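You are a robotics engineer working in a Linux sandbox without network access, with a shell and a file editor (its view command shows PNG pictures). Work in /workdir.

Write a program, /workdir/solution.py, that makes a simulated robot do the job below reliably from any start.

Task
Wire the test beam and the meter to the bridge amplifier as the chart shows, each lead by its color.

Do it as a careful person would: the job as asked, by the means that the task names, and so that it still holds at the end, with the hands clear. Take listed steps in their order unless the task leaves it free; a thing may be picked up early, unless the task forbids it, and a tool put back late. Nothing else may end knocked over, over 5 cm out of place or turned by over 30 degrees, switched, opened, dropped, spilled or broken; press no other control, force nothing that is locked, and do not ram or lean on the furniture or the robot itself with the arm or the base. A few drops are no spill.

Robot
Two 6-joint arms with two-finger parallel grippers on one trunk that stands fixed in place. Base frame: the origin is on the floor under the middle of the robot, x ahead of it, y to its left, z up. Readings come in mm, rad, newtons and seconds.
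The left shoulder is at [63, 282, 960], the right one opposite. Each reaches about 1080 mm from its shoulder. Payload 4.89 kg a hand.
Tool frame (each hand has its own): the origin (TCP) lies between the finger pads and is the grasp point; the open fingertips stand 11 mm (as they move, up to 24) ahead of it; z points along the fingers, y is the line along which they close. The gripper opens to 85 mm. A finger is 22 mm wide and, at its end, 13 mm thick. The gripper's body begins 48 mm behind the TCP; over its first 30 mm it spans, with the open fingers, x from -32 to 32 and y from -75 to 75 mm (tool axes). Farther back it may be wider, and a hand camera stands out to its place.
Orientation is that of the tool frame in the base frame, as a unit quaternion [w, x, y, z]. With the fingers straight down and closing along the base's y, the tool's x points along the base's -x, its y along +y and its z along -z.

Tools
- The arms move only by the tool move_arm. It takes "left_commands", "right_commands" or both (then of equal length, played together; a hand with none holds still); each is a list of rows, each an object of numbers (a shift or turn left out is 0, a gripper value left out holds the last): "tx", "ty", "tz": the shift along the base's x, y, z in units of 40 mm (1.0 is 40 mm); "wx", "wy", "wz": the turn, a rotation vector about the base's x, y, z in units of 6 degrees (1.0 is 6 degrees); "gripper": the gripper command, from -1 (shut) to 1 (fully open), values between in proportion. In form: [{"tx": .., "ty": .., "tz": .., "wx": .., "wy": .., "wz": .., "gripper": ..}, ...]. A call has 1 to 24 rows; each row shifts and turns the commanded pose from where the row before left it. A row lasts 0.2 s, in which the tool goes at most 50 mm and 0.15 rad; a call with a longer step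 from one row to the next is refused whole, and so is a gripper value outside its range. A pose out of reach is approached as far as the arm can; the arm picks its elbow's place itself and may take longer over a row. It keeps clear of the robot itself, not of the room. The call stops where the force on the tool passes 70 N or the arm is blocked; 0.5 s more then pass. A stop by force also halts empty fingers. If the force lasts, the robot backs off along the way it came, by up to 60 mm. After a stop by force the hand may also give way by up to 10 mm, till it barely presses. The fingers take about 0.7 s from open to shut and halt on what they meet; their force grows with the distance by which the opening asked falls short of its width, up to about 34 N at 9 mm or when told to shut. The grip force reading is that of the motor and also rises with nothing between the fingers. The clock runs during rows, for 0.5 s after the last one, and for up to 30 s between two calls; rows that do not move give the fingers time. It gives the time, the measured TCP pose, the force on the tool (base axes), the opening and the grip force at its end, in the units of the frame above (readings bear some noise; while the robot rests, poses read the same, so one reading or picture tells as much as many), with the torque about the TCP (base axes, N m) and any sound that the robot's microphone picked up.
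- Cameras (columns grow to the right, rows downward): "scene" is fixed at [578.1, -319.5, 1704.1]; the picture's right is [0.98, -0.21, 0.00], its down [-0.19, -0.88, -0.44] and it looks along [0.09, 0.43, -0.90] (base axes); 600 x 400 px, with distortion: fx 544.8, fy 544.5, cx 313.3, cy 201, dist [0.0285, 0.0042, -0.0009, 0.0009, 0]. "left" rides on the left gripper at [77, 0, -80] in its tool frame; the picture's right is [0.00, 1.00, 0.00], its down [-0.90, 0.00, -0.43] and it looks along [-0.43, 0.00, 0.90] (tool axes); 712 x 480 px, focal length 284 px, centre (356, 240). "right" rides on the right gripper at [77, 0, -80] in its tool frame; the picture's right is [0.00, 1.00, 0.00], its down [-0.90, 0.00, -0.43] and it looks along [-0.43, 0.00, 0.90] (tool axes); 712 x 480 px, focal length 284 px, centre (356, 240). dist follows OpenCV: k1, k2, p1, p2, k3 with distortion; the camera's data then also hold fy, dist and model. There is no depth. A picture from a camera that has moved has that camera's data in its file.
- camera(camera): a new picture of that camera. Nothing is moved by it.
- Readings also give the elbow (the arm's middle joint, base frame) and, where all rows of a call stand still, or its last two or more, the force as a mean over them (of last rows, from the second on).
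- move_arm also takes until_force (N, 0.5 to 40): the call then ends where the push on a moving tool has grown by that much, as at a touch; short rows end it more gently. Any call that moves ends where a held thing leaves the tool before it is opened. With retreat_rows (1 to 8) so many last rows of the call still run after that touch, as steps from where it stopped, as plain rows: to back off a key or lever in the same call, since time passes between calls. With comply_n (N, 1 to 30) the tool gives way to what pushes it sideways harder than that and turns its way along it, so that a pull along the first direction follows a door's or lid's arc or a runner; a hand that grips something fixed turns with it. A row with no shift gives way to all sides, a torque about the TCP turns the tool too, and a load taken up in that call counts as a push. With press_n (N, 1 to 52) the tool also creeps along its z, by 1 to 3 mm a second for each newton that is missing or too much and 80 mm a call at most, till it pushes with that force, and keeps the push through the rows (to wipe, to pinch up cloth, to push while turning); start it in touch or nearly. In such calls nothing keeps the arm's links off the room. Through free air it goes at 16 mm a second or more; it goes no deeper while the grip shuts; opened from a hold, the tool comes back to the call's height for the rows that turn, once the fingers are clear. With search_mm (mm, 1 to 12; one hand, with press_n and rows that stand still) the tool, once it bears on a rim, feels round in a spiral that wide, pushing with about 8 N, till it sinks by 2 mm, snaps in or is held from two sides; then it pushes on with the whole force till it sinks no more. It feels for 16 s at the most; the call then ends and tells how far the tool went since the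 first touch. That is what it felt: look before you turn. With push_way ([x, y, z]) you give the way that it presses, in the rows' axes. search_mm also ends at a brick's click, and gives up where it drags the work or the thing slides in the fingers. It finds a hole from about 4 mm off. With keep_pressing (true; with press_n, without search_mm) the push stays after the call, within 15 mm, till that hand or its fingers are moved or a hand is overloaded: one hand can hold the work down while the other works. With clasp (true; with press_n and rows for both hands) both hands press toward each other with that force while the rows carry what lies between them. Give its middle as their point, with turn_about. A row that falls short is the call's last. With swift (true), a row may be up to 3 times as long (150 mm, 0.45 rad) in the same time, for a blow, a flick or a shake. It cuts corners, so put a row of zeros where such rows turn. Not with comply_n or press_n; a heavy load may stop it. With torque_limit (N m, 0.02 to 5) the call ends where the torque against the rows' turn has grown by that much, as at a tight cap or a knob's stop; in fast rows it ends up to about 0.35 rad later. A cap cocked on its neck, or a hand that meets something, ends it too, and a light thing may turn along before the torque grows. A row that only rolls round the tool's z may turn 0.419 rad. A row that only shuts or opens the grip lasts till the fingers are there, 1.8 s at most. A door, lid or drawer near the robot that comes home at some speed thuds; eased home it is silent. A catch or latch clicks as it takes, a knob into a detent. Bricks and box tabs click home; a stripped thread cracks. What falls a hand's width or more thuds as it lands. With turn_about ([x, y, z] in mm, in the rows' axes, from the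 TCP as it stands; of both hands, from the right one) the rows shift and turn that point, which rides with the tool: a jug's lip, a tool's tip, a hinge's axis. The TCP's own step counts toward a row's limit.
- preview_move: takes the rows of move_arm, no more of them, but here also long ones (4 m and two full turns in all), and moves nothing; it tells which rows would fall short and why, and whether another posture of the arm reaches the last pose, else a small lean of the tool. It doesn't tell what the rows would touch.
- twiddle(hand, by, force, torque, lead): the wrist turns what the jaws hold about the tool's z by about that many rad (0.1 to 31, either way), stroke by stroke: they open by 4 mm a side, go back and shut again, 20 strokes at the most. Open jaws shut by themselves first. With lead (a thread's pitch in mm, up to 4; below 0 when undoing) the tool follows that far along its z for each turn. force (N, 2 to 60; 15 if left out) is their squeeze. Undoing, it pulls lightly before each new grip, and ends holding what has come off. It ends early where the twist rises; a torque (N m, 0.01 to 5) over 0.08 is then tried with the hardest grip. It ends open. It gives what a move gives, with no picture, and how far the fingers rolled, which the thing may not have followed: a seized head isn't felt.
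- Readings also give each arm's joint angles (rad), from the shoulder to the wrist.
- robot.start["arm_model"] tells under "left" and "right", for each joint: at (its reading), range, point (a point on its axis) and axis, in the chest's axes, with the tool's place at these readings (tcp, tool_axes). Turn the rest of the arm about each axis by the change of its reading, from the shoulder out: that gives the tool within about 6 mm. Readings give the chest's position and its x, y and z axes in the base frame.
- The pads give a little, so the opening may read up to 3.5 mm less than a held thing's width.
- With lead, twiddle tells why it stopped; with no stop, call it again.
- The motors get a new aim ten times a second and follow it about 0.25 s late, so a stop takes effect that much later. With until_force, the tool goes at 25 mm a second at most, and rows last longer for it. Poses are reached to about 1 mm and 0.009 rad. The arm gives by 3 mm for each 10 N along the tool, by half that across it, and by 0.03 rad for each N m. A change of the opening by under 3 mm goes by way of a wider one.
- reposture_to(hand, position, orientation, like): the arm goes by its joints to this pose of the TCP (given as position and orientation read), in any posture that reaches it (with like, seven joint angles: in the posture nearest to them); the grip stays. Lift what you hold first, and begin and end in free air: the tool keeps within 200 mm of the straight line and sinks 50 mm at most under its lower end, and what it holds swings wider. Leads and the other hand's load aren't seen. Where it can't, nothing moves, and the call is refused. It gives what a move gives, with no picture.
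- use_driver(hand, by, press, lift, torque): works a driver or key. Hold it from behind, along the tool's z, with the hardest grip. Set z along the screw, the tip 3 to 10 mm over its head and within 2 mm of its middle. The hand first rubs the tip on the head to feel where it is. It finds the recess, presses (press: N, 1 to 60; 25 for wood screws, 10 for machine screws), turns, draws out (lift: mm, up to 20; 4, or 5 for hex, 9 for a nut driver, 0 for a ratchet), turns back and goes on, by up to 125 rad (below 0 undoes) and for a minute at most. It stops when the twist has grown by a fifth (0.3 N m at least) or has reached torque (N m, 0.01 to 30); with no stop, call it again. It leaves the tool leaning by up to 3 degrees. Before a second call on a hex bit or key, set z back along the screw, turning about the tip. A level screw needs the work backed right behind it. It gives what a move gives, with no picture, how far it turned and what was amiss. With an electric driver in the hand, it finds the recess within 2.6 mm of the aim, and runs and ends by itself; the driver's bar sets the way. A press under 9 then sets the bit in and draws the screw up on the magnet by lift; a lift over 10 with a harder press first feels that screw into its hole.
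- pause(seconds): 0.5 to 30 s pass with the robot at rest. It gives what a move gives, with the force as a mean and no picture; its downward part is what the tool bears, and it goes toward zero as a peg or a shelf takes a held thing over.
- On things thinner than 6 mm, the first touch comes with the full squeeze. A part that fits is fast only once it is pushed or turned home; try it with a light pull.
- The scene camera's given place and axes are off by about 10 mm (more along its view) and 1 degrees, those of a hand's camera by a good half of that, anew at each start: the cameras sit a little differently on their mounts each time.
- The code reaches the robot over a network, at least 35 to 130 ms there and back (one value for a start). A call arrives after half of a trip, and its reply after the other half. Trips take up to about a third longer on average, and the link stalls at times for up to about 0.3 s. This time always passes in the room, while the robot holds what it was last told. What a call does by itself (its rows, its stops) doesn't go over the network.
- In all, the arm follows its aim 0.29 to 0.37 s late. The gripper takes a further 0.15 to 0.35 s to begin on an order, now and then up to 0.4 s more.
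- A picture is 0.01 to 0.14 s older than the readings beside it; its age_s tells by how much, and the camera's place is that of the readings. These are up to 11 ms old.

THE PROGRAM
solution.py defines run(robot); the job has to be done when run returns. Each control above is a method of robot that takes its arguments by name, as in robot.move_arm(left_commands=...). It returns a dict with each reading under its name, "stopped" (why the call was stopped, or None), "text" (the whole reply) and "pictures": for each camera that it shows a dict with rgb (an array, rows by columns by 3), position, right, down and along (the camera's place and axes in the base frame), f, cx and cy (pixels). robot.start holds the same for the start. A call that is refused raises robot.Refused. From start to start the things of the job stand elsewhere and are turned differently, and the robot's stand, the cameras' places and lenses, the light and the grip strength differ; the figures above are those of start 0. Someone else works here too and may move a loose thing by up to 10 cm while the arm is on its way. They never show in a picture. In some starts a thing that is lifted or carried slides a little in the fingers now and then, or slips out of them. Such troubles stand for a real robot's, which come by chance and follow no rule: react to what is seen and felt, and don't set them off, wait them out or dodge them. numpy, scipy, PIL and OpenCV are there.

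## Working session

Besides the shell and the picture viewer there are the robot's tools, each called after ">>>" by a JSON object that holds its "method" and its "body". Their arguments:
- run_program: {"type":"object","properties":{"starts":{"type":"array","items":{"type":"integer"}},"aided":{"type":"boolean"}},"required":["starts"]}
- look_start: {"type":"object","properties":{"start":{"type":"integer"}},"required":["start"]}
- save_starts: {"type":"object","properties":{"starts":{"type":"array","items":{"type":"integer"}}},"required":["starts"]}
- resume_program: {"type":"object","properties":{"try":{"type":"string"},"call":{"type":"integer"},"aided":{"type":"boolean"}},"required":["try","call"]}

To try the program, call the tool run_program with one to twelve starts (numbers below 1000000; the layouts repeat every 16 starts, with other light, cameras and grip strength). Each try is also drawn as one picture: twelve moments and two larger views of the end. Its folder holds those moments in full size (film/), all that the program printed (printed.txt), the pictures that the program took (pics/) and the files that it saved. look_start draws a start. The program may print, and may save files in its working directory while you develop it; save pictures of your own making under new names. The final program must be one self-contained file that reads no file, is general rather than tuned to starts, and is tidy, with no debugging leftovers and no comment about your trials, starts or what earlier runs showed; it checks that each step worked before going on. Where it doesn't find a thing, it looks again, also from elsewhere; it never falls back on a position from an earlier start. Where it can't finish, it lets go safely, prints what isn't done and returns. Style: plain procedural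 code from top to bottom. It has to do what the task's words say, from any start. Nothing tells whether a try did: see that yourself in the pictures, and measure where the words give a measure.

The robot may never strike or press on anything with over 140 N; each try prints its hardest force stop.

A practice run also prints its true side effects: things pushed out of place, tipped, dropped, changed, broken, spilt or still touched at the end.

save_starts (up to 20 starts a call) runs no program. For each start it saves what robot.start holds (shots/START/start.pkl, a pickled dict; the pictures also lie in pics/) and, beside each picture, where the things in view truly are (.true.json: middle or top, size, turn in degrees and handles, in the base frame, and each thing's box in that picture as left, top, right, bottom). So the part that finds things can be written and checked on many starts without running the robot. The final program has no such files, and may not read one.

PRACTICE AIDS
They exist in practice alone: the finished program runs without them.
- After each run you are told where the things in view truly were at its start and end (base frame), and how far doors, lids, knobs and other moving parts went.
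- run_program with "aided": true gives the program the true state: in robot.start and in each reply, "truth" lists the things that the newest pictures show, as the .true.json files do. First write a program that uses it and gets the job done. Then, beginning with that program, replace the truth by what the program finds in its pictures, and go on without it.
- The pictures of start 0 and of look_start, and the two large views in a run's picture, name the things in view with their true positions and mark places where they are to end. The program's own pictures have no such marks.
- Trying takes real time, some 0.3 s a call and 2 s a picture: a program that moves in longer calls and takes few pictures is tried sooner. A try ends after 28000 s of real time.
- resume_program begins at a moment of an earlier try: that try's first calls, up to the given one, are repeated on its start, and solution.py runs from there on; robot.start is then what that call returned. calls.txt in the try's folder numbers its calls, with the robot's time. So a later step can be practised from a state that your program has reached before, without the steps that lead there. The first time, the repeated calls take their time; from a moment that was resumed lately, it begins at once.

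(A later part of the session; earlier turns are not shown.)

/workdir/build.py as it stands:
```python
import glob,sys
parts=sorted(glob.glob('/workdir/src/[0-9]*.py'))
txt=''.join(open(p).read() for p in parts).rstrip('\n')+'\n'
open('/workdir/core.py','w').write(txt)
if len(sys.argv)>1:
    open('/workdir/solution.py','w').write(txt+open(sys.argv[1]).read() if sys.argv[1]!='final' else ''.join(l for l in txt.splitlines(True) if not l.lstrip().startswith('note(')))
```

>>> {"method": "run_program", "body": {"starts": [92,76,60]}}

```text
start 92: the program ran to its end; ended at 828 s after 411 calls; force stops 0; side effects: none; picture: runs/021_start92/film.png
truly, at the start (base frame, mm): red lead middle [612.0, -285.0, 742.0]; red plug middle [547.0, -188.0, 746.0], turned 16.0 degrees; red plug middle [615.0, -169.0, 746.0], turned 16.0 degrees; black lead middle [385.0, -174.0, 743.0]; black plug middle [416.0, -62.0, 746.0], turned -33.0 degrees; black plug middle [476.0, -101.0, 746.0], turned -33.0 degrees; green lead middle [730.0, -240.0, 747.0]; green plug middle [695.0, -117.0, 746.0], turned -6.0 degrees; green plug middle [825.0, -155.0, 747.0], turned 158.0 degrees; blue lead middle [782.0, -234.0, 743.0]; blue plug middle [733.0, -132.0, 746.0], turned 3.0 degrees; blue plug middle [800.0, -117.0, 747.0], turned 10.0 degrees; yellow lead middle [922.0, -178.0, 743.0]; yellow plug middle [863.0, -135.0, 746.0], turned 0.0 degrees; wiring chart middle [667.0, 171.0, 873.0], turned -4.0 degrees
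truly, at the end (base frame, mm): red lead middle [602.0, -155.0, 761.0]; red plug middle [517.0, -53.0, 785.0], turned 0.0 degrees; red plug middle [686.0, -53.0, 785.0], turned 0.0 degrees; black lead middle [601.0, -144.0, 773.0]; black plug middle [481.0, -53.0, 785.0], turned 0.0 degrees; black plug middle [722.0, -53.0, 785.0], turned 0.0 degrees; green lead middle [668.0, -153.0, 766.0]; green plug middle [589.0, -53.0, 785.0], turned 0.0 degrees; green plug middle [758.0, -53.0, 785.0], turned -65.0 degrees; blue lead middle [673.0, -145.0, 772.0]; blue plug middle [553.0, -53.0, 785.0], turned 0.0 degrees; blue plug middle [794.0, -53.0, 785.0], turned 0.0 degrees; yellow lead middle [884.0, -142.0, 755.0]; yellow plug middle [830.0, -53.0, 785.0], turned 0.0 degrees; wiring chart middle [667.0, 171.0, 873.0], turned -4.0 degrees
All leads are wired as the chart shows.

start 76: the program ran to its end; ended at 982 s after 511 calls; force stops 0; side effects: none; picture: runs/021_start76/film.png
truly, at the start (base frame, mm): red lead middle [612.0, -285.0, 742.0]; red plug middle [547.0, -188.0, 746.0], turned 16.0 degrees; red plug middle [615.0, -169.0, 746.0], turned 16.0 degrees; black lead middle [385.0, -174.0, 743.0]; black plug middle [416.0, -62.0, 746.0], turned -33.0 degrees; black plug middle [476.0, -101.0, 746.0], turned -33.0 degrees; green lead middle [730.0, -240.0, 747.0]; green plug middle [695.0, -117.0, 746.0], turned -6.0 degrees; green plug middle [825.0, -155.0, 747.0], turned 158.0 degrees; blue lead middle [782.0, -234.0, 743.0]; blue plug middle [733.0, -132.0, 746.0], turned 3.0 degrees; blue plug middle [800.0, -117.0, 747.0], turned 10.0 degrees; yellow lead middle [922.0, -178.0, 743.0]; yellow plug middle [863.0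, -135.0, 746.0], turned 0.0 degrees; wiring chart middle [667.0, 171.0, 873.0], turned -4.0 degrees
truly, at the end (base frame, mm): red lead middle [600.0, -155.0, 761.0]; red plug middle [517.0, -53.0, 785.0], turned 0.0 degrees; red plug middle [686.0, -53.0, 785.0], turned 0.0 degrees; black lead middle [598.0, -143.0, 773.0]; black plug middle [481.0, -53.0, 785.0], turned 0.0 degrees; black plug middle [722.0, -53.0, 785.0], turned 0.0 degrees; green lead middle [668.0, -153.0, 767.0]; green plug middle [589.0, -53.0, 785.0], turned 0.0 degrees; green plug middle [758.0, -53.0, 785.0], turned 0.0 degrees; blue lead middle [670.0, -143.0, 774.0]; blue plug middle [553.0, -53.0, 785.0], turned 0.0 degrees; blue plug middle [794.0, -53.0, 785.0], turned 0.0 degrees; yellow lead middle [884.0, -142.0, 755.0]; yellow plug middle [830.0, -53.0, 785.0], turned 0.0 degrees; wiring chart middle [667.0, 171.0, 873.0], turned -4.0 degrees
All leads are wired as the chart shows.

start 60: the program ran to its end; ended at 842 s after 450 calls; force stops 0; side effects: none; picture: runs/021_start60/film.png
truly, at the start (base frame, mm): red lead middle [612.0, -285.0, 742.0]; red plug middle [547.0, -188.0, 746.0], turned 16.0 degrees; red plug middle [615.0, -169.0, 746.0], turned 16.0 degrees; black lead middle [385.0, -174.0, 743.0]; black plug middle [416.0, -62.0, 746.0], turned -33.0 degrees; black plug middle [476.0, -101.0, 746.0], turned -33.0 degrees; green lead middle [730.0, -240.0, 747.0]; green plug middle [695.0, -117.0, 746.0], turned -6.0 degrees; green plug middle [825.0, -155.0, 747.0], turned 158.0 degrees; blue lead middle [782.0, -234.0, 743.0]; blue plug middle [733.0, -132.0, 746.0], turned 3.0 degrees; blue plug middle [800.0, -117.0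, 747.0], turned 10.0 degrees; yellow lead middle [922.0, -178.0, 743.0]; yellow plug middle [863.0, -135.0, 746.0], turned 0.0 degrees; wiring chart middle [667.0, 171.0, 873.0], turned -4.0 degrees
truly, at the end (base frame, mm): red lead middle [600.0, -155.0, 761.0]; red plug middle [517.0, -53.0, 785.0], turned 1.0 degrees; red plug middle [686.0, -53.0, 785.0], turned 0.0 degrees; black lead middle [601.0, -143.0, 773.0]; black plug middle [481.0, -53.0, 785.0], turned 0.0 degrees; black plug middle [722.0, -53.0, 785.0], turned 0.0 degrees; green lead middle [668.0, -153.0, 766.0]; green plug middle [589.0, -53.0, 785.0], turned 0.0 degrees; green plug middle [758.0, -53.0, 785.0], turned -7.0 degrees; blue lead middle [673.0, -145.0, 772.0]; blue plug middle [553.0, -53.0, 785.0], turned 0.0 degrees; blue plug middle [794.0, -53.0, 785.0], turned 0.0 degrees; yellow lead middle [884.0, -142.0, 755.0]; yellow plug middle [830.0, -53.0, 785.0], turned 0.0 degrees; wiring chart middle [667.0, 171.0, 873.0], turned -4.0 degrees
All leads are wired as the chart shows.
```

View /workdir/runs/021_start92/film.png

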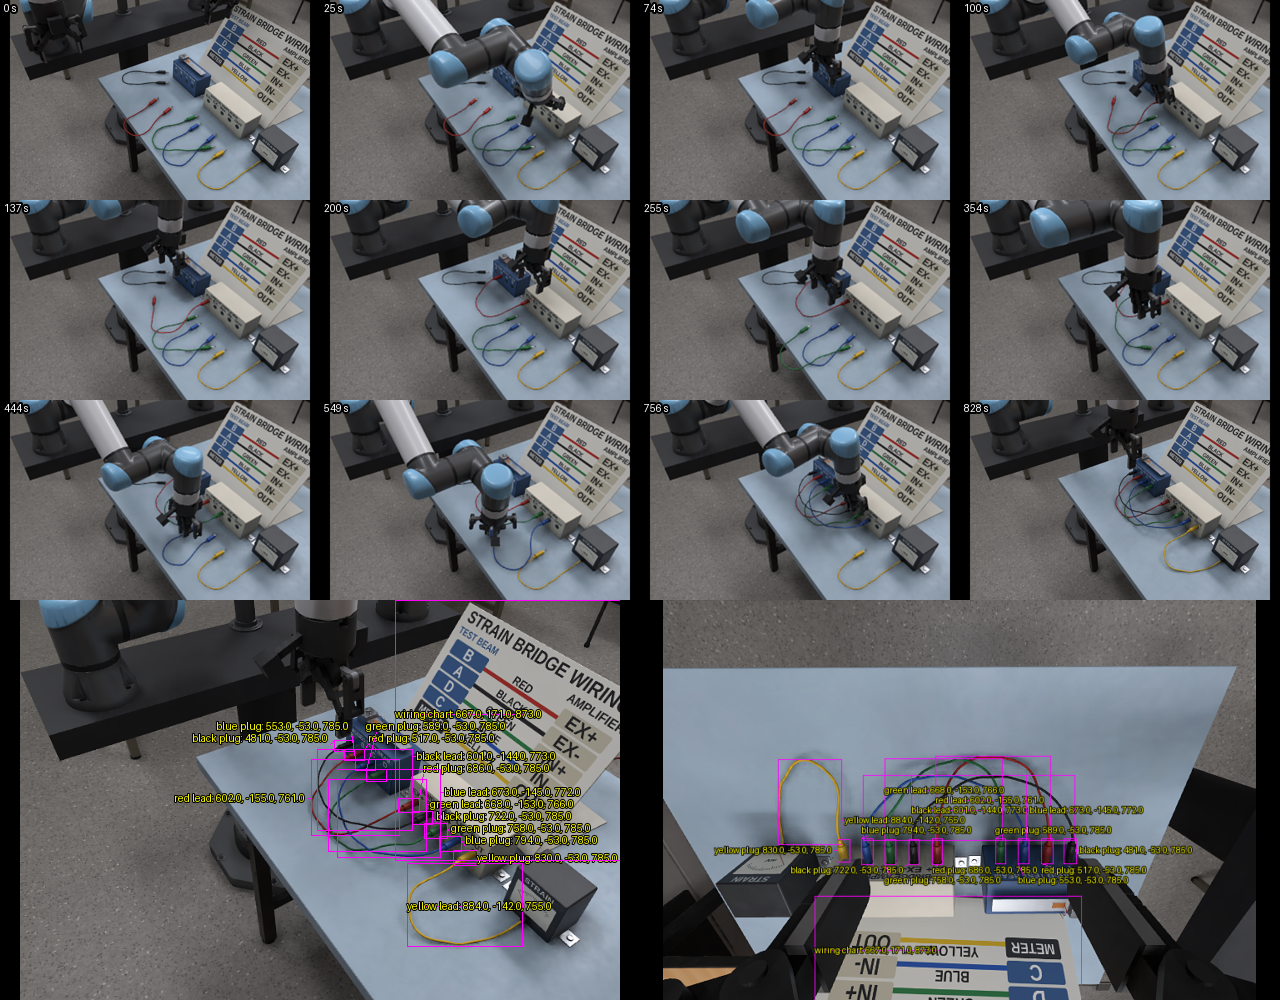

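```bash
cd /workdir && grep -v -e touch -e "in socket" -e " seen " -e pairs runs/021_start92/log.txt | cut -c1-190 | head -90
```

```text
c41 t56 v12 wiring {'red': [('beam', 1), ('amplifier', 0)], 'black': [('beam', 0), ('amplifier', 1)], 'green': [('beam', 3), ('amplifier', 2)], 'blue': [('beam', 2), ('amplifier', 3)], 'yell
c44 t59 v13 leads (red green blue yellow black) (1.00 2.00 24.0 6.50 4.00)
c44 t59 v13 lead red (([618.3 -177.0] 105.6 0.94) ([550.2 -196.6] 106.2 0.93))
c47 t75 v14 grasp [618.2 -176.5 746.3] 105.6 0.93 (15 105.6) mess 0.00
c68 t114 v15 snap 15.9 [-0.20 -16.4 0.40]
c68 t114 v15 home [-0.25 0.21 0.35] 0 0
c68 t114 v15 outcome red amplifier True
c75 t123 v16 leads (red green blue yellow black) (-8.00 21.0 23.0 6.50 3.00)
c75 t123 v16 lead red (([549.4 -190.7] 142.8 0.93))
c78 t138 v17 grasp [548.8 -190.3 746.3] 142.2 0.91 (15 142.2) mess 0.00
c98 t175 v18 snap 14.9 [-0.80 -14.7 0.90]
c98 t175 v18 home [-0.50 -0.81 0.34] 0 0
c98 t175 v18 outcome red beam True
c105 t184 v19 leads (green blue yellow black) (1.00 22.0 6.50 2.00)
c105 t184 v19 lead green (([695.1 -125.3] 84.0 0.94) ([822.4 -163.5] 67.6 0.92))
c108 t201 v20 grasp [694.7 -124.9 746.3] 84.0 0.93 (15 84.0) mess 300.0
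c111 t204 v21 tug plans 1671
c111 t204 v21 tug 11.0 [684.1 -193.9 741.8] 72.7 2 45.0 to [694.5 -235.0 746.3]
c121 t227 v21 tugged 15.0 [-0.39 -0.05] 2.70
c128 t241 v22 leads (green blue yellow black) (-2.00 21.0 6.50 1.00)
c128 t241 v22 lead green (([687.9 -235.0] 98.3 0.93) ([821.1 -167.7] 77.0 0.90))
c131 t256 v23 grasp [688.1 -234.7 746.3] 98.1 0.92 (15 98.1) mess 0.00
c151 t295 v24 snap 15.8 [-0.30 -14.5 1.20]
c151 t295 v24 home [-0.60 -0.08 0.24] 0 0
c151 t295 v24 outcome green beam True
c158 t305 v25 leads (green blue yellow black) (-8.00 21.0 6.50 1.00)
c158 t305 v25 lead green (([821.7 -168.6] 37.7 0.95))
c161 t319 v26 grasp [821.8 -168.1 746.3] 37.7 0.94 (15 37.7) mess 104.0
c164 t322 v27 tug plans 160
c164 t322 v27 tug 5.00 [790.0 -192.2 742.8] 30.2 2 15.0 to [774.1 -205.0 746.3]
c174 t343 v27 tugged 15.0 [-0.08 -0.20] 2.50
c181 t357 v28 leads (green blue yellow black) (-8.00 20.0 5.50 1.00)
c181 t357 v28 lead green (([787.9 -215.9] 51.2 0.96))
c184 t373 v29 grasp [787.7 -215.8 746.3] 51.2 0.95 (15 51.2) mess 20.0
c206 t414 v30 snap 16.2 [0.60 -15.9 0.90]
c206 t414 v30 home [-0.25 0.52 0.05] 0 0
c206 t414 v30 outcome green amplifier True
c213 t423 v31 leads (blue yellow black) (0.00 5.50 1.00)
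c213 t423 v31 lead blue (([733.5 -141.3] 92.7 0.94) ([800.5 -124.2] 95.4 0.93))
c216 t435 v32 tug plans 1553
c216 t435 v32 tug 7.00 [737.6 -190.5 742.2] 89.7 2 25.0 to [733.9 -235.0 746.3]
c225 t455 v32 tugged 15.0 [0.03 0.06] 3.20
c232 t470 v33 leads (blue yellow black) (-3.00 5.50 0.00)
c232 t470 v33 lead blue (([800.7 -126.7] 98.3 0.94) ([725.0 -230.6] 114.4 0.94))
c235 t483 v34 grasp [800.8 -126.3 746.3] 99.2 0.93 (15 99.2) mess 0.00
c255 t517 v35 snap 15.8 [-2.20 -14.7 1.70]
c255 t517 v35 home [-0.05 0.14 0.05] 0 0
c255 t517 v35 outcome blue amplifier True
c262 t527 v36 leads (blue yellow black) (-9.00 24.5 0.00)
c262 t527 v36 lead blue (([716.7 -224.5] 149.0 0.93))
c265 t541 v37 grasp [716.8 -224.1 746.3] 149.0 0.92 (15 149.0) mess 0.00
c285 t582 v38 snap 15.3 [-0.10 -14.2 2.80]
c285 t582 v38 home [-0.40 -0.57 0.15] 0 0
c285 t582 v38 outcome blue beam True
c292 t592 v39 leads (yellow black) (4.50 0.00)
c292 t592 v39 lead black (([471.6 -108.8] 58.2 0.81) ([407.6 -78.1] 67.9 0.55))
c295 t603 v40 tug plans 1976
c295 t603 v40 tug 4.00 [451.7 -137.1 743.4] 54.6 2 10.0 to [471.8 -235.0 746.3]
c305 t628 v40 tugged 15.0 [-0.30 -0.11] 2.50
c312 t642 v41 leads (yellow black) (4.50 -3.00)
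c312 t642 v41 lead black (([485.7 -235.8] 44.7 0.93) ([411.5 -88.0] 74.6 0.88))
c315 t655 v42 grasp [411.4 -86.7 746.3] 73.1 0.91 (15 73.1) mess 0.00
c334 t690 v43 snap 16.4 [0.50 -17.0 1.20]
c334 t690 v43 home [-0.30 0.62 0.44] 0 0
c334 t690 v43 outcome black beam True
c341 t699 v44 leads (yellow black) (4.50 -9.00)
c341 t699 v44 lead black (([493.3 -237.4] 28.4 0.92))
c344 t708 v45 grasp [494.6 -236.4 746.3] 28.6 0.93 (15 28.6) mess 0.00
c366 t755 v46 snap 17.1 [-3.40 -16.7 2.50]
c366 t755 v46 home [-0.15 1.33 0.06] 0 0
c366 t755 v46 outcome black amplifier True
c373 t764 v47 leads (yellow) (4.50)
c373 t764 v47 lead yellow (([863.2 -144.1] 90.7 0.98))
c376 t772 v48 grasp [863.3 -142.9 746.3] 90.4 0.94 (15 90.4) mess 0.00
c397 t808 v49 snap 16.1 [-1.60 -15.5 0.60]
c397 t808 v49 home [-0.25 0.36 0.26] 0 0
c397 t808 v49 outcome yellow amplifier True
```

```bash
cd /workdir && python3 build.py dev_fault.py && grep -c FAULT solution.py && ls runs | grep 015
```

```text
2
015_start48
015_start50
015_start52
015_start53
015_start56
015_start61
```

>>> {"method": "run_program", "body": {"starts": [46,49,52,55,58,61], "aided": true}}

```text
start 46: the program ran to its end; ended at 2680 s after 1331 calls; force stops 0; side effects: none; picture: runs/022_start46/film.png
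truly, at the start (base frame, mm): red lead middle [707.0, -234.0, 738.0]; red plug middle [677.0, -122.0, 746.0], turned -3.0 degrees; red plug middle [748.0, -126.0, 746.0], turned -3.0 degrees; black lead middle [571.0, -196.0, 742.0]; black plug middle [555.0, -81.0, 746.0], turned -9.0 degrees; black plug middle [626.0, -93.0, 747.0], turned -10.0 degrees; green lead middle [863.0, -117.0, 743.0]; green plug middle [824.0, -7.0, 746.0], turned 2.0 degrees; green plug middle [895.0, -5.0, 746.0], turned 2.0 degrees; blue lead middle [658.0, -109.0, 743.0]; blue plug middle [688.0, 4.0, 746.0], turned -33.0 degrees; blue plug middle [748.0, -35.0, 746.0], turned -33.0 degrees; yellow lead middle [979.0, -63.0, 743.0]; yellow plug middle [940.0, 7.0, 746.0], turned -1.0 degrees; wiring chart middle [816.0, 292.0, 873.0], turned 8.0 degrees
truly, at the end (base frame, mm): red lead middle [658.0, -47.0, 756.0]; red plug middle [567.0, 47.0, 785.0], turned 0.0 degrees; red plug middle [736.0, 47.0, 785.0], turned 0.0 degrees; black lead middle [649.0, -28.0, 761.0]; black plug middle [531.0, 47.0, 785.0], turned 0.0 degrees; black plug middle [772.0, 47.0, 785.0], turned 0.0 degrees; green lead middle [729.0, -55.0, 761.0]; green plug middle [639.0, 47.0, 785.0], turned 0.0 degrees; green plug middle [808.0, 47.0, 785.0], turned 0.0 degrees; blue lead middle [733.0, -21.0, 773.0]; blue plug middle [603.0, 47.0, 785.0], turned 0.0 degrees; blue plug middle [844.0, 47.0, 785.0], turned 180.0 degrees; yellow lead middle [945.0, -43.0, 753.0]; yellow plug middle [880.0, 47.0, 785.0], turned 0.0 degrees
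All leads are wired as the chart shows.

start 49: the program ran to its end; ended at 1253 s after 656 calls; force stops 0; side effects: none; picture: runs/022_start49/film.png
truly, at the start (base frame, mm): red lead middle [555.0, -129.0, 744.0]; red plug middle [558.0, -13.0, 746.0], turned -19.0 degrees; red plug middle [625.0, -36.0, 746.0], turned -19.0 degrees; black lead middle [477.0, -106.0, 743.0]; black plug middle [392.0, -28.0, 746.0], turned 30.0 degrees; black plug middle [453.0, 9.0, 746.0], turned 27.0 degrees; green lead middle [788.0, -92.0, 743.0]; green plug middle [735.0, 11.0, 746.0], turned 9.0 degrees; green plug middle [805.0, 23.0, 746.0], turned 9.0 degrees; blue lead middle [612.0, -83.0, 743.0]; blue plug middle [609.0, 34.0, 746.0], turned -18.0 degrees; blue plug middle [678.0, 12.0, 746.0], turned -18.0 degrees; yellow lead middle [885.0, -30.0, 743.0]; yellow plug middle [842.0, 10.0, 746.0], turned -8.0 degrees; wiring chart middle [650.0, 340.0, 873.0], turned 10.0 degrees
truly, at the end (base frame, mm): red lead middle [553.0, -5.0, 761.0]; red plug middle [467.0, 97.0, 785.0], turned 0.0 degrees; red plug middle [636.0, 97.0, 785.0], turned 0.0 degrees; black lead middle [553.0, 6.0, 770.0]; black plug middle [431.0, 97.0, 785.0], turned 0.0 degrees; black plug middle [672.0, 97.0, 785.0], turned 0.0 degrees; green lead middle [624.0, -5.0, 766.0]; green plug middle [539.0, 97.0, 785.0], turned 0.0 degrees; green plug middle [708.0, 97.0, 785.0], turned 0.0 degrees; blue lead middle [626.0, 34.0, 778.0]; blue plug middle [503.0, 97.0, 785.0], turned 0.0 degrees; blue plug middle [744.0, 97.0, 785.0], turned 0.0 degrees; yellow lead middle [835.0, 8.0, 756.0]; yellow plug middle [780.0, 97.0, 785.0], turned 0.0 degrees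; wiring chart middle [650.0, 340.0, 873.0], turned 10.0 degrees
All leads are wired as the chart shows.

start 52: the program ran to its end; ended at 1385 s after 707 calls; force stops 0; side effects: none; picture: runs/022_start52/film.png
truly, at the start (base frame, mm): red lead middle [601.0, -261.0, 744.0]; red plug middle [573.0, -148.0, 746.0], turned -3.0 degrees; red plug middle [644.0, -153.0, 746.0], turned -4.0 degrees; black lead middle [540.0, -262.0, 742.0]; black plug middle [462.0, -176.0, 746.0], turned 24.0 degrees; black plug middle [527.0, -147.0, 746.0], turned 24.0 degrees; green lead middle [850.0, -210.0, 743.0]; green plug middle [807.0, -102.0, 746.0], turned 4.0 degrees; green plug middle [878.0, -97.0, 746.0], turned 4.0 degrees; blue lead middle [695.0, -233.0, 743.0]; blue plug middle [684.0, -117.0, 746.0], turned -13.0 degrees; blue plug middle [754.0, -133.0, 746.0], turned -13.0 degrees; yellow lead middle [981.0, -166.0, 743.0]; yellow plug middle [947.0, -103.0, 746.0], turned -8.0 degrees; wiring chart middle [728.0, 241.0, 873.0], turned -3.0 degrees
truly, at the end (base frame, mm): red lead middle [651.0, -155.0, 760.0]; red plug middle [567.0, -53.0, 785.0], turned 0.0 degrees; red plug middle [736.0, -53.0, 785.0], turned 0.0 degrees; black lead middle [663.0, -140.0, 769.0]; black plug middle [531.0, -53.0, 785.0], turned 1.0 degrees; black plug middle [772.0, -53.0, 785.0], turned 0.0 degrees; green lead middle [720.0, -154.0, 760.0]; green plug middle [639.0, -53.0, 785.0], turned 0.0 degrees; green plug middle [808.0, -53.0, 785.0], turned 0.0 degrees; blue lead middle [708.0, -125.0, 772.0]; blue plug middle [603.0, -53.0, 785.0], turned 1.0 degrees; blue plug middle [844.0, -53.0, 785.0], turned 0.0 degrees; yellow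 lead middle [934.0, -142.0, 755.0]; yellow plug middle [880.0, -53.0, 785.0], turned 0.0 degrees
All leads are wired as the chart shows.

start 55: the program ran to its end; ended at 1272 s after 674 calls; force stops 0; side effects: none; picture: runs/022_start55/film.png
truly, at the start (base frame, mm): red lead middle [596.0, -324.0, 739.0]; red plug middle [558.0, -215.0, 746.0], turned 2.0 degrees; red plug middle [629.0, -213.0, 747.0], turned 1.0 degrees; black lead middle [494.0, -309.0, 741.0]; black plug middle [438.0, -207.0, 746.0], turned 11.0 degrees; black plug middle [507.0, -193.0, 746.0], turned 11.0 degrees; green lead middle [761.0, -252.0, 743.0]; green plug middle [710.0, -148.0, 746.0], turned 8.0 degrees; green plug middle [781.0, -138.0, 746.0], turned 8.0 degrees; blue lead middle [629.0, -234.0, 743.0]; blue plug middle [597.0, -124.0, 746.0], turned -19.0 degrees; blue plug middle [665.0, -147.0, 746.0], turned -19.0 degrees; yellow lead middle [911.0, -174.0, 743.0]; yellow plug middle [879.0, -130.0, 746.0], turned 1.0 degrees; wiring chart middle [645.0, 268.0, 873.0], turned 0.0 degrees
truly, at the end (base frame, mm): red lead middle [551.0, -155.0, 762.0]; red plug middle [467.0, -53.0, 785.0], turned 0.0 degrees; red plug middle [636.0, -53.0, 785.0], turned 0.0 degrees; black lead middle [552.0, -142.0, 764.0]; black plug middle [431.0, -53.0, 785.0], turned 0.0 degrees; black plug middle [672.0, -53.0, 785.0], turned 0.0 degrees; green lead middle [606.0, -77.0, 772.0]; green plug middle [539.0, -53.0, 785.0], turned -1.0 degrees; green plug middle [708.0, -53.0, 785.0], turned 0.0 degrees; blue lead middle [624.0, -143.0, 779.0]; blue plug middle [503.0, -53.0, 785.0], turned 0.0 degrees; blue plug middle [744.0, -53.0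, 785.0], turned 0.0 degrees; yellow lead middle [832.0, -142.0, 755.0]; yellow plug middle [780.0, -53.0, 785.0], turned 0.0 degrees
All leads are wired as the chart shows.

start 58: the program ran to its end; ended at 1285 s after 662 calls; force stops 0; side effects: none; picture: runs/022_start58/film.png
truly, at the start (base frame, mm): red lead middle [716.0, -263.0, 741.0]; red plug middle [655.0, -164.0, 746.0], turned 14.0 degrees; red plug middle [725.0, -147.0, 747.0], turned 14.0 degrees; black lead middle [547.0, -268.0, 740.0]; black plug middle [470.0, -181.0, 746.0], turned 23.0 degrees; black plug middle [535.0, -153.0, 746.0], turned 24.0 degrees; green lead middle [882.0, -178.0, 743.0]; green plug middle [833.0, -73.0, 746.0], turned 7.0 degrees; green plug middle [904.0, -64.0, 746.0], turned 7.0 degrees; blue lead middle [720.0, -156.0, 743.0]; blue plug middle [679.0, -47.0, 746.0], turned 2.0 degrees; blue plug middle [751.0, -44.0, 746.0], turned 2.0 degrees; yellow lead middle [996.0, -123.0, 743.0]; yellow plug middle [969.0, -71.0, 746.0], turned -6.0 degrees; wiring chart middle [752.0, 263.0, 873.0], turned -12.0 degrees
truly, at the end (base frame, mm): red lead middle [650.0, -104.0, 759.0]; red plug middle [567.0, -3.0, 785.0], turned 0.0 degrees; red plug middle [736.0, -3.0, 785.0], turned 0.0 degrees; black lead middle [648.0, -92.0, 769.0]; black plug middle [531.0, -3.0, 785.0], turned 0.0 degrees; black plug middle [772.0, -3.0, 785.0], turned 0.0 degrees; green lead middle [731.0, -105.0, 762.0]; green plug middle [639.0, -3.0, 785.0], turned 0.0 degrees; green plug middle [808.0, -3.0, 785.0], turned 0.0 degrees; blue lead middle [722.0, -89.0, 761.0]; blue plug middle [603.0, -3.0, 785.0], turned 0.0 degrees; blue plug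 middle [844.0, -3.0, 785.0], turned 0.0 degrees; yellow lead middle [939.0, -92.0, 753.0]; yellow plug middle [880.0, -3.0, 785.0], turned 0.0 degrees
All leads are wired as the chart shows.

start 61: the program ran to its end; ended at 1363 s after 678 calls; force stops 0; side effects: none; picture: runs/022_start61/film.png
truly, at the start (base frame, mm): red lead middle [619.0, -261.0, 743.0]; red plug middle [550.0, -167.0, 746.0], turned 18.0 degrees; red plug middle [618.0, -144.0, 746.0], turned 18.0 degrees; black lead middle [455.0, -297.0, 742.0]; black plug middle [427.0, -184.0, 746.0], turned -3.0 degrees; black plug middle [497.0, -189.0, 746.0], turned -3.0 degrees; green lead middle [828.0, -219.0, 743.0]; green plug middle [786.0, -111.0, 746.0], turned 3.0 degrees; green plug middle [857.0, -107.0, 746.0], turned 3.0 degrees; blue lead middle [705.0, -208.0, 743.0]; blue plug middle [670.0, -97.0, 746.0], turned -1.0 degrees; blue plug middle [742.0, -98.0, 746.0], turned -1.0 degrees; yellow lead middle [959.0, -171.0, 743.0]; yellow plug middle [917.0, -123.0, 746.0], turned 8.0 degrees; wiring chart middle [659.0, 202.0, 873.0], turned -1.0 degrees
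truly, at the end (base frame, mm): red lead middle [599.0, -155.0, 761.0]; red plug middle [517.0, -53.0, 785.0], turned 0.0 degrees; red plug middle [686.0, -53.0, 785.0], turned 0.0 degrees; black lead middle [602.0, -142.0, 772.0]; black plug middle [481.0, -53.0, 785.0], turned 0.0 degrees; black plug middle [722.0, -53.0, 785.0], turned 0.0 degrees; green lead middle [670.0, -155.0, 763.0]; green plug middle [589.0, -53.0, 785.0], turned 0.0 degrees; green plug middle [758.0, -53.0, 785.0], turned 0.0 degrees; blue lead middle [671.0, -143.0, 766.0]; blue plug middle [553.0, -53.0, 785.0], turned 0.0 degrees; blue plug middle [794.0, -53.0, 785.0], turned 0.0 degrees; yellow lead middle [881.0, -142.0, 755.0]; yellow plug middle [830.0, -53.0, 785.0], turned 0.0 degrees
All leads are wired as the chart shows.
```

```bash
cd /workdir && for s in 46 49 52 55 58 61; do echo "== $s"; grep -e FAULT -e '!!' -e caught -e "grip failed" -e snag runs/022_start$s/log.txt | cut -c1-170; done
```

```text
== 46
c84 t157 v18 FAULT drop black amplifier 0.63 [722.0 -49.4 830.0] 0.00
c267 t561 v39 FAULT drop red amplifier 0.52 [743.9 -62.1 829.4] 0.00
c278 t591 v41 grip failed [0.24 0.16 7.64] (0.60 -1.30 -0.10)
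c421 t892 v56 FAULT drop blue amplifier 0.60 [805.3 -33.4 830.8] 0.10
c692 t1426 v103 FAULT pull black beam 8.00 (1.60 4.30 1.00) 
c700 !! stop None [0.2, 0.4, -0.2] ['heard: pop']
c700 t1442 v103 FAULT pull green beam 30.0 (0.20 0.40 -0.20) heard: pop
c828 t1663 v126 grip failed [-0.47 -0.53 9.59] (0.70 0.70 1.50)
c847 t1699 v130 grip failed [0.58 0.55 6.19] (0.10 0.50 2.20)
c856 t1718 v131 grip failed [-0.18 -0.45 43.8] (0.00 -0.90 1.30)
c871 t1746 v134 grip failed [0.35 -0.79 26.3] (-0.40 -2.20 -0.10)
c873 t1749 v134 caught (748.3 -11.2 799.1) (-0.20 -1.80 -1.10)
c882 t1769 v135 grip failed [1.04 -0.81 43.4] (-0.20 0.00 1.20)
c902 t1807 v139 grip failed [0.21 -0.13 4.89] (0.70 -1.20 3.10)
c911 t1826 v140 grip failed [0.88 -0.63 39.9] (0.20 -0.70 1.60)
c948 t1902 v149 grip failed [-0.24 0.22 2.49] (0.10 0.60 -0.70)
c957 t1921 v150 grip failed [0.14 0.11 46.4] (-0.20 -0.30 2.10)
c993 t1995 v160 grip failed [0.96 0.55 46.0] (-0.70 -0.10 1.70)
c1030 t2073 v169 grip failed [-0.35 0.07 2.49] (-0.50 0.90 -0.10)
c1039 t2093 v170 grip failed [-0.58 0.75 41.1] (-0.40 -0.60 1.30)
c1076 t2170 v179 grip failed [-0.21 0.40 3.39] (-0.90 0.80 1.50)
c1085 t2189 v180 grip failed [-0.14 0.79 37.5] (-0.50 0.70 1.80)
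c1122 t2268 v189 grip failed [-0.53 0.11 3.59] (-0.20 0.80 0.70)
c1131 t2288 v190 grip failed [0.05 0.81 39.6] (0.20 -0.70 2.10)
c1179 t2372 v203 grip failed [-0.21 -0.34 3.79] (0.50 0.20 0.00)
c1192 t2398 v204 grip failed [-2.16 1.64 -0.81] (-6.80 1.20 0.80)
c1194 t2402 v204 caught (741.9 -1.40 775.2) (-0.80 -1.00 -2.80)
c1258 t2533 v218 grip failed [-0.47 0.27 3.89] (-1.10 0.10 -0.50)
== 49
c162 t312 v26 FAULT drop red beam 0.81 [483.8 28.5 829.6] 0.00
c297 t582 v41 FAULT drop green amplifier 0.60 [737.4 37.4 830.6] 0.20
c344 t674 v48 grip failed [-0.15 -0.11 2.26] (-1.10 0.80 -0.50)
c364 t710 v50 FAULT drop green amplifier 0.67 [718.8 46.2 831.1] 1.50
c538 t1042 v68 FAULT pull black beam 8.00 (-1.50 4.30 -0.40) 
c546 !! stop None [-0.6, 0.2, 0.3] ['heard: pop']
c546 t1058 v68 FAULT pull blue beam 30.0 (-0.60 0.20 0.30) heard: pop
== 52
c140 !! stop None [-0.3, 0.4, 0.2] ['heard: thud']
c142 t266 v23 FAULT drop blue amplifier 0.95 [838.6 -99.4 830.7] 0.20
c159 t303 v26 grip failed [0.11 -0.50 2.44] (0.30 0.80 -0.30)
c168 t322 v27 grip failed [0.42 -0.74 11.8] (-0.40 1.00 1.50)
c187 t364 v30 grip failed [1.17 -0.50 1.84] (0.60 -0.90 1.70)
c196 t384 v31 grip failed [0.42 -0.75 11.4] (-0.60 0.30 1.30)
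c295 t601 v43 FAULT drop blue amplifier 0.92 [842.2 -103.2 830.7] 0.00
c458 t929 v60 FAULT drop black beam 0.41 [516.6 -147.5 829.6] 0.00
c554 t1104 v69 FAULT pull black amplifier 8.00 (0.30 4.20 1.10) 
c562 !! stop None [-0.7, -0.1, 0.6] ['heard: pop']
c562 t1120 v69 FAULT pull blue beam 30.0 (-0.70 -0.10 0.60) heard: pop
== 55
c177 !! stop None [-0.2, -0.9, 0.0] ['heard: thud']
c179 t353 v27 FAULT drop yellow amplifier 0.58 [822.1 -114.6 830.2] 0.00
c201 t404 v30 FAULT drop yellow amplifier 0.30 [815.3 -109.9 829.5] 0.00
c253 t511 v36 FAULT drop black beam 0.56 [442.0 -142.7 830.1] 0.00
c519 t1022 v62 FAULT pull blue beam 8.00 (-0.40 3.30 0.80) 
c527 !! stop None [0.9, 0.3, 0.1] ['heard: pop']
c527 t1037 v62 FAULT pull green beam 30.0 (0.90 0.30 0.10) heard: pop
== 58
c84 t148 v18 FAULT drop red beam 0.85 [576.0 -66.7 830.3] 0.20
c205 t416 v31 FAULT drop blue beam 0.64 [638.8 -101.7 827.2] 0.10
c308 !! stop None [0.3, -0.4, -0.4] ['heard: thud']
c310 t630 v42 FAULT drop green beam 0.92 [655.1 -57.4 828.5] 0.00
c538 t1074 v64 FAULT pull red beam 8.00 (-0.60 3.50 -0.20) 
c546 !! stop None [-0.2, -0.2, -0.1] ['heard: pop']
c546 t1092 v64 FAULT pull black amplifier 30.0 (-0.20 -0.20 -0.10) heard: pop
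== 61
c91 t161 v18 FAULT drop red beam 0.47 [538.8 -138.1 830.5] 0.00
c136 t259 v23 grip failed [0.11 -1.34 0.85] (-0.70 0.20 1.10)
c152 t289 v25 grip failed [0.15 -0.70 1.45] (-0.30 0.10 2.20)
c171 t331 v28 grip failed [-0.33 0.17 0.75] (0.30 0.40 1.50)
c265 t541 v38 FAULT drop blue amplifier 0.43 [758.8 -151.9 829.7] 0.20
c362 t757 v49 FAULT drop green beam 0.68 [651.6 -140.5 830.2] 0.00
c541 t1113 v66 FAULT pull blue beam 8.00 (-1.50 3.20 0.20) 
c549 !! stop None [-0.3, -0.2, 0.5] ['heard: pop']
c549 t1129 v66 FAULT pull black beam 30.0 (-0.30 -0.20 0.50) heard: pop
```

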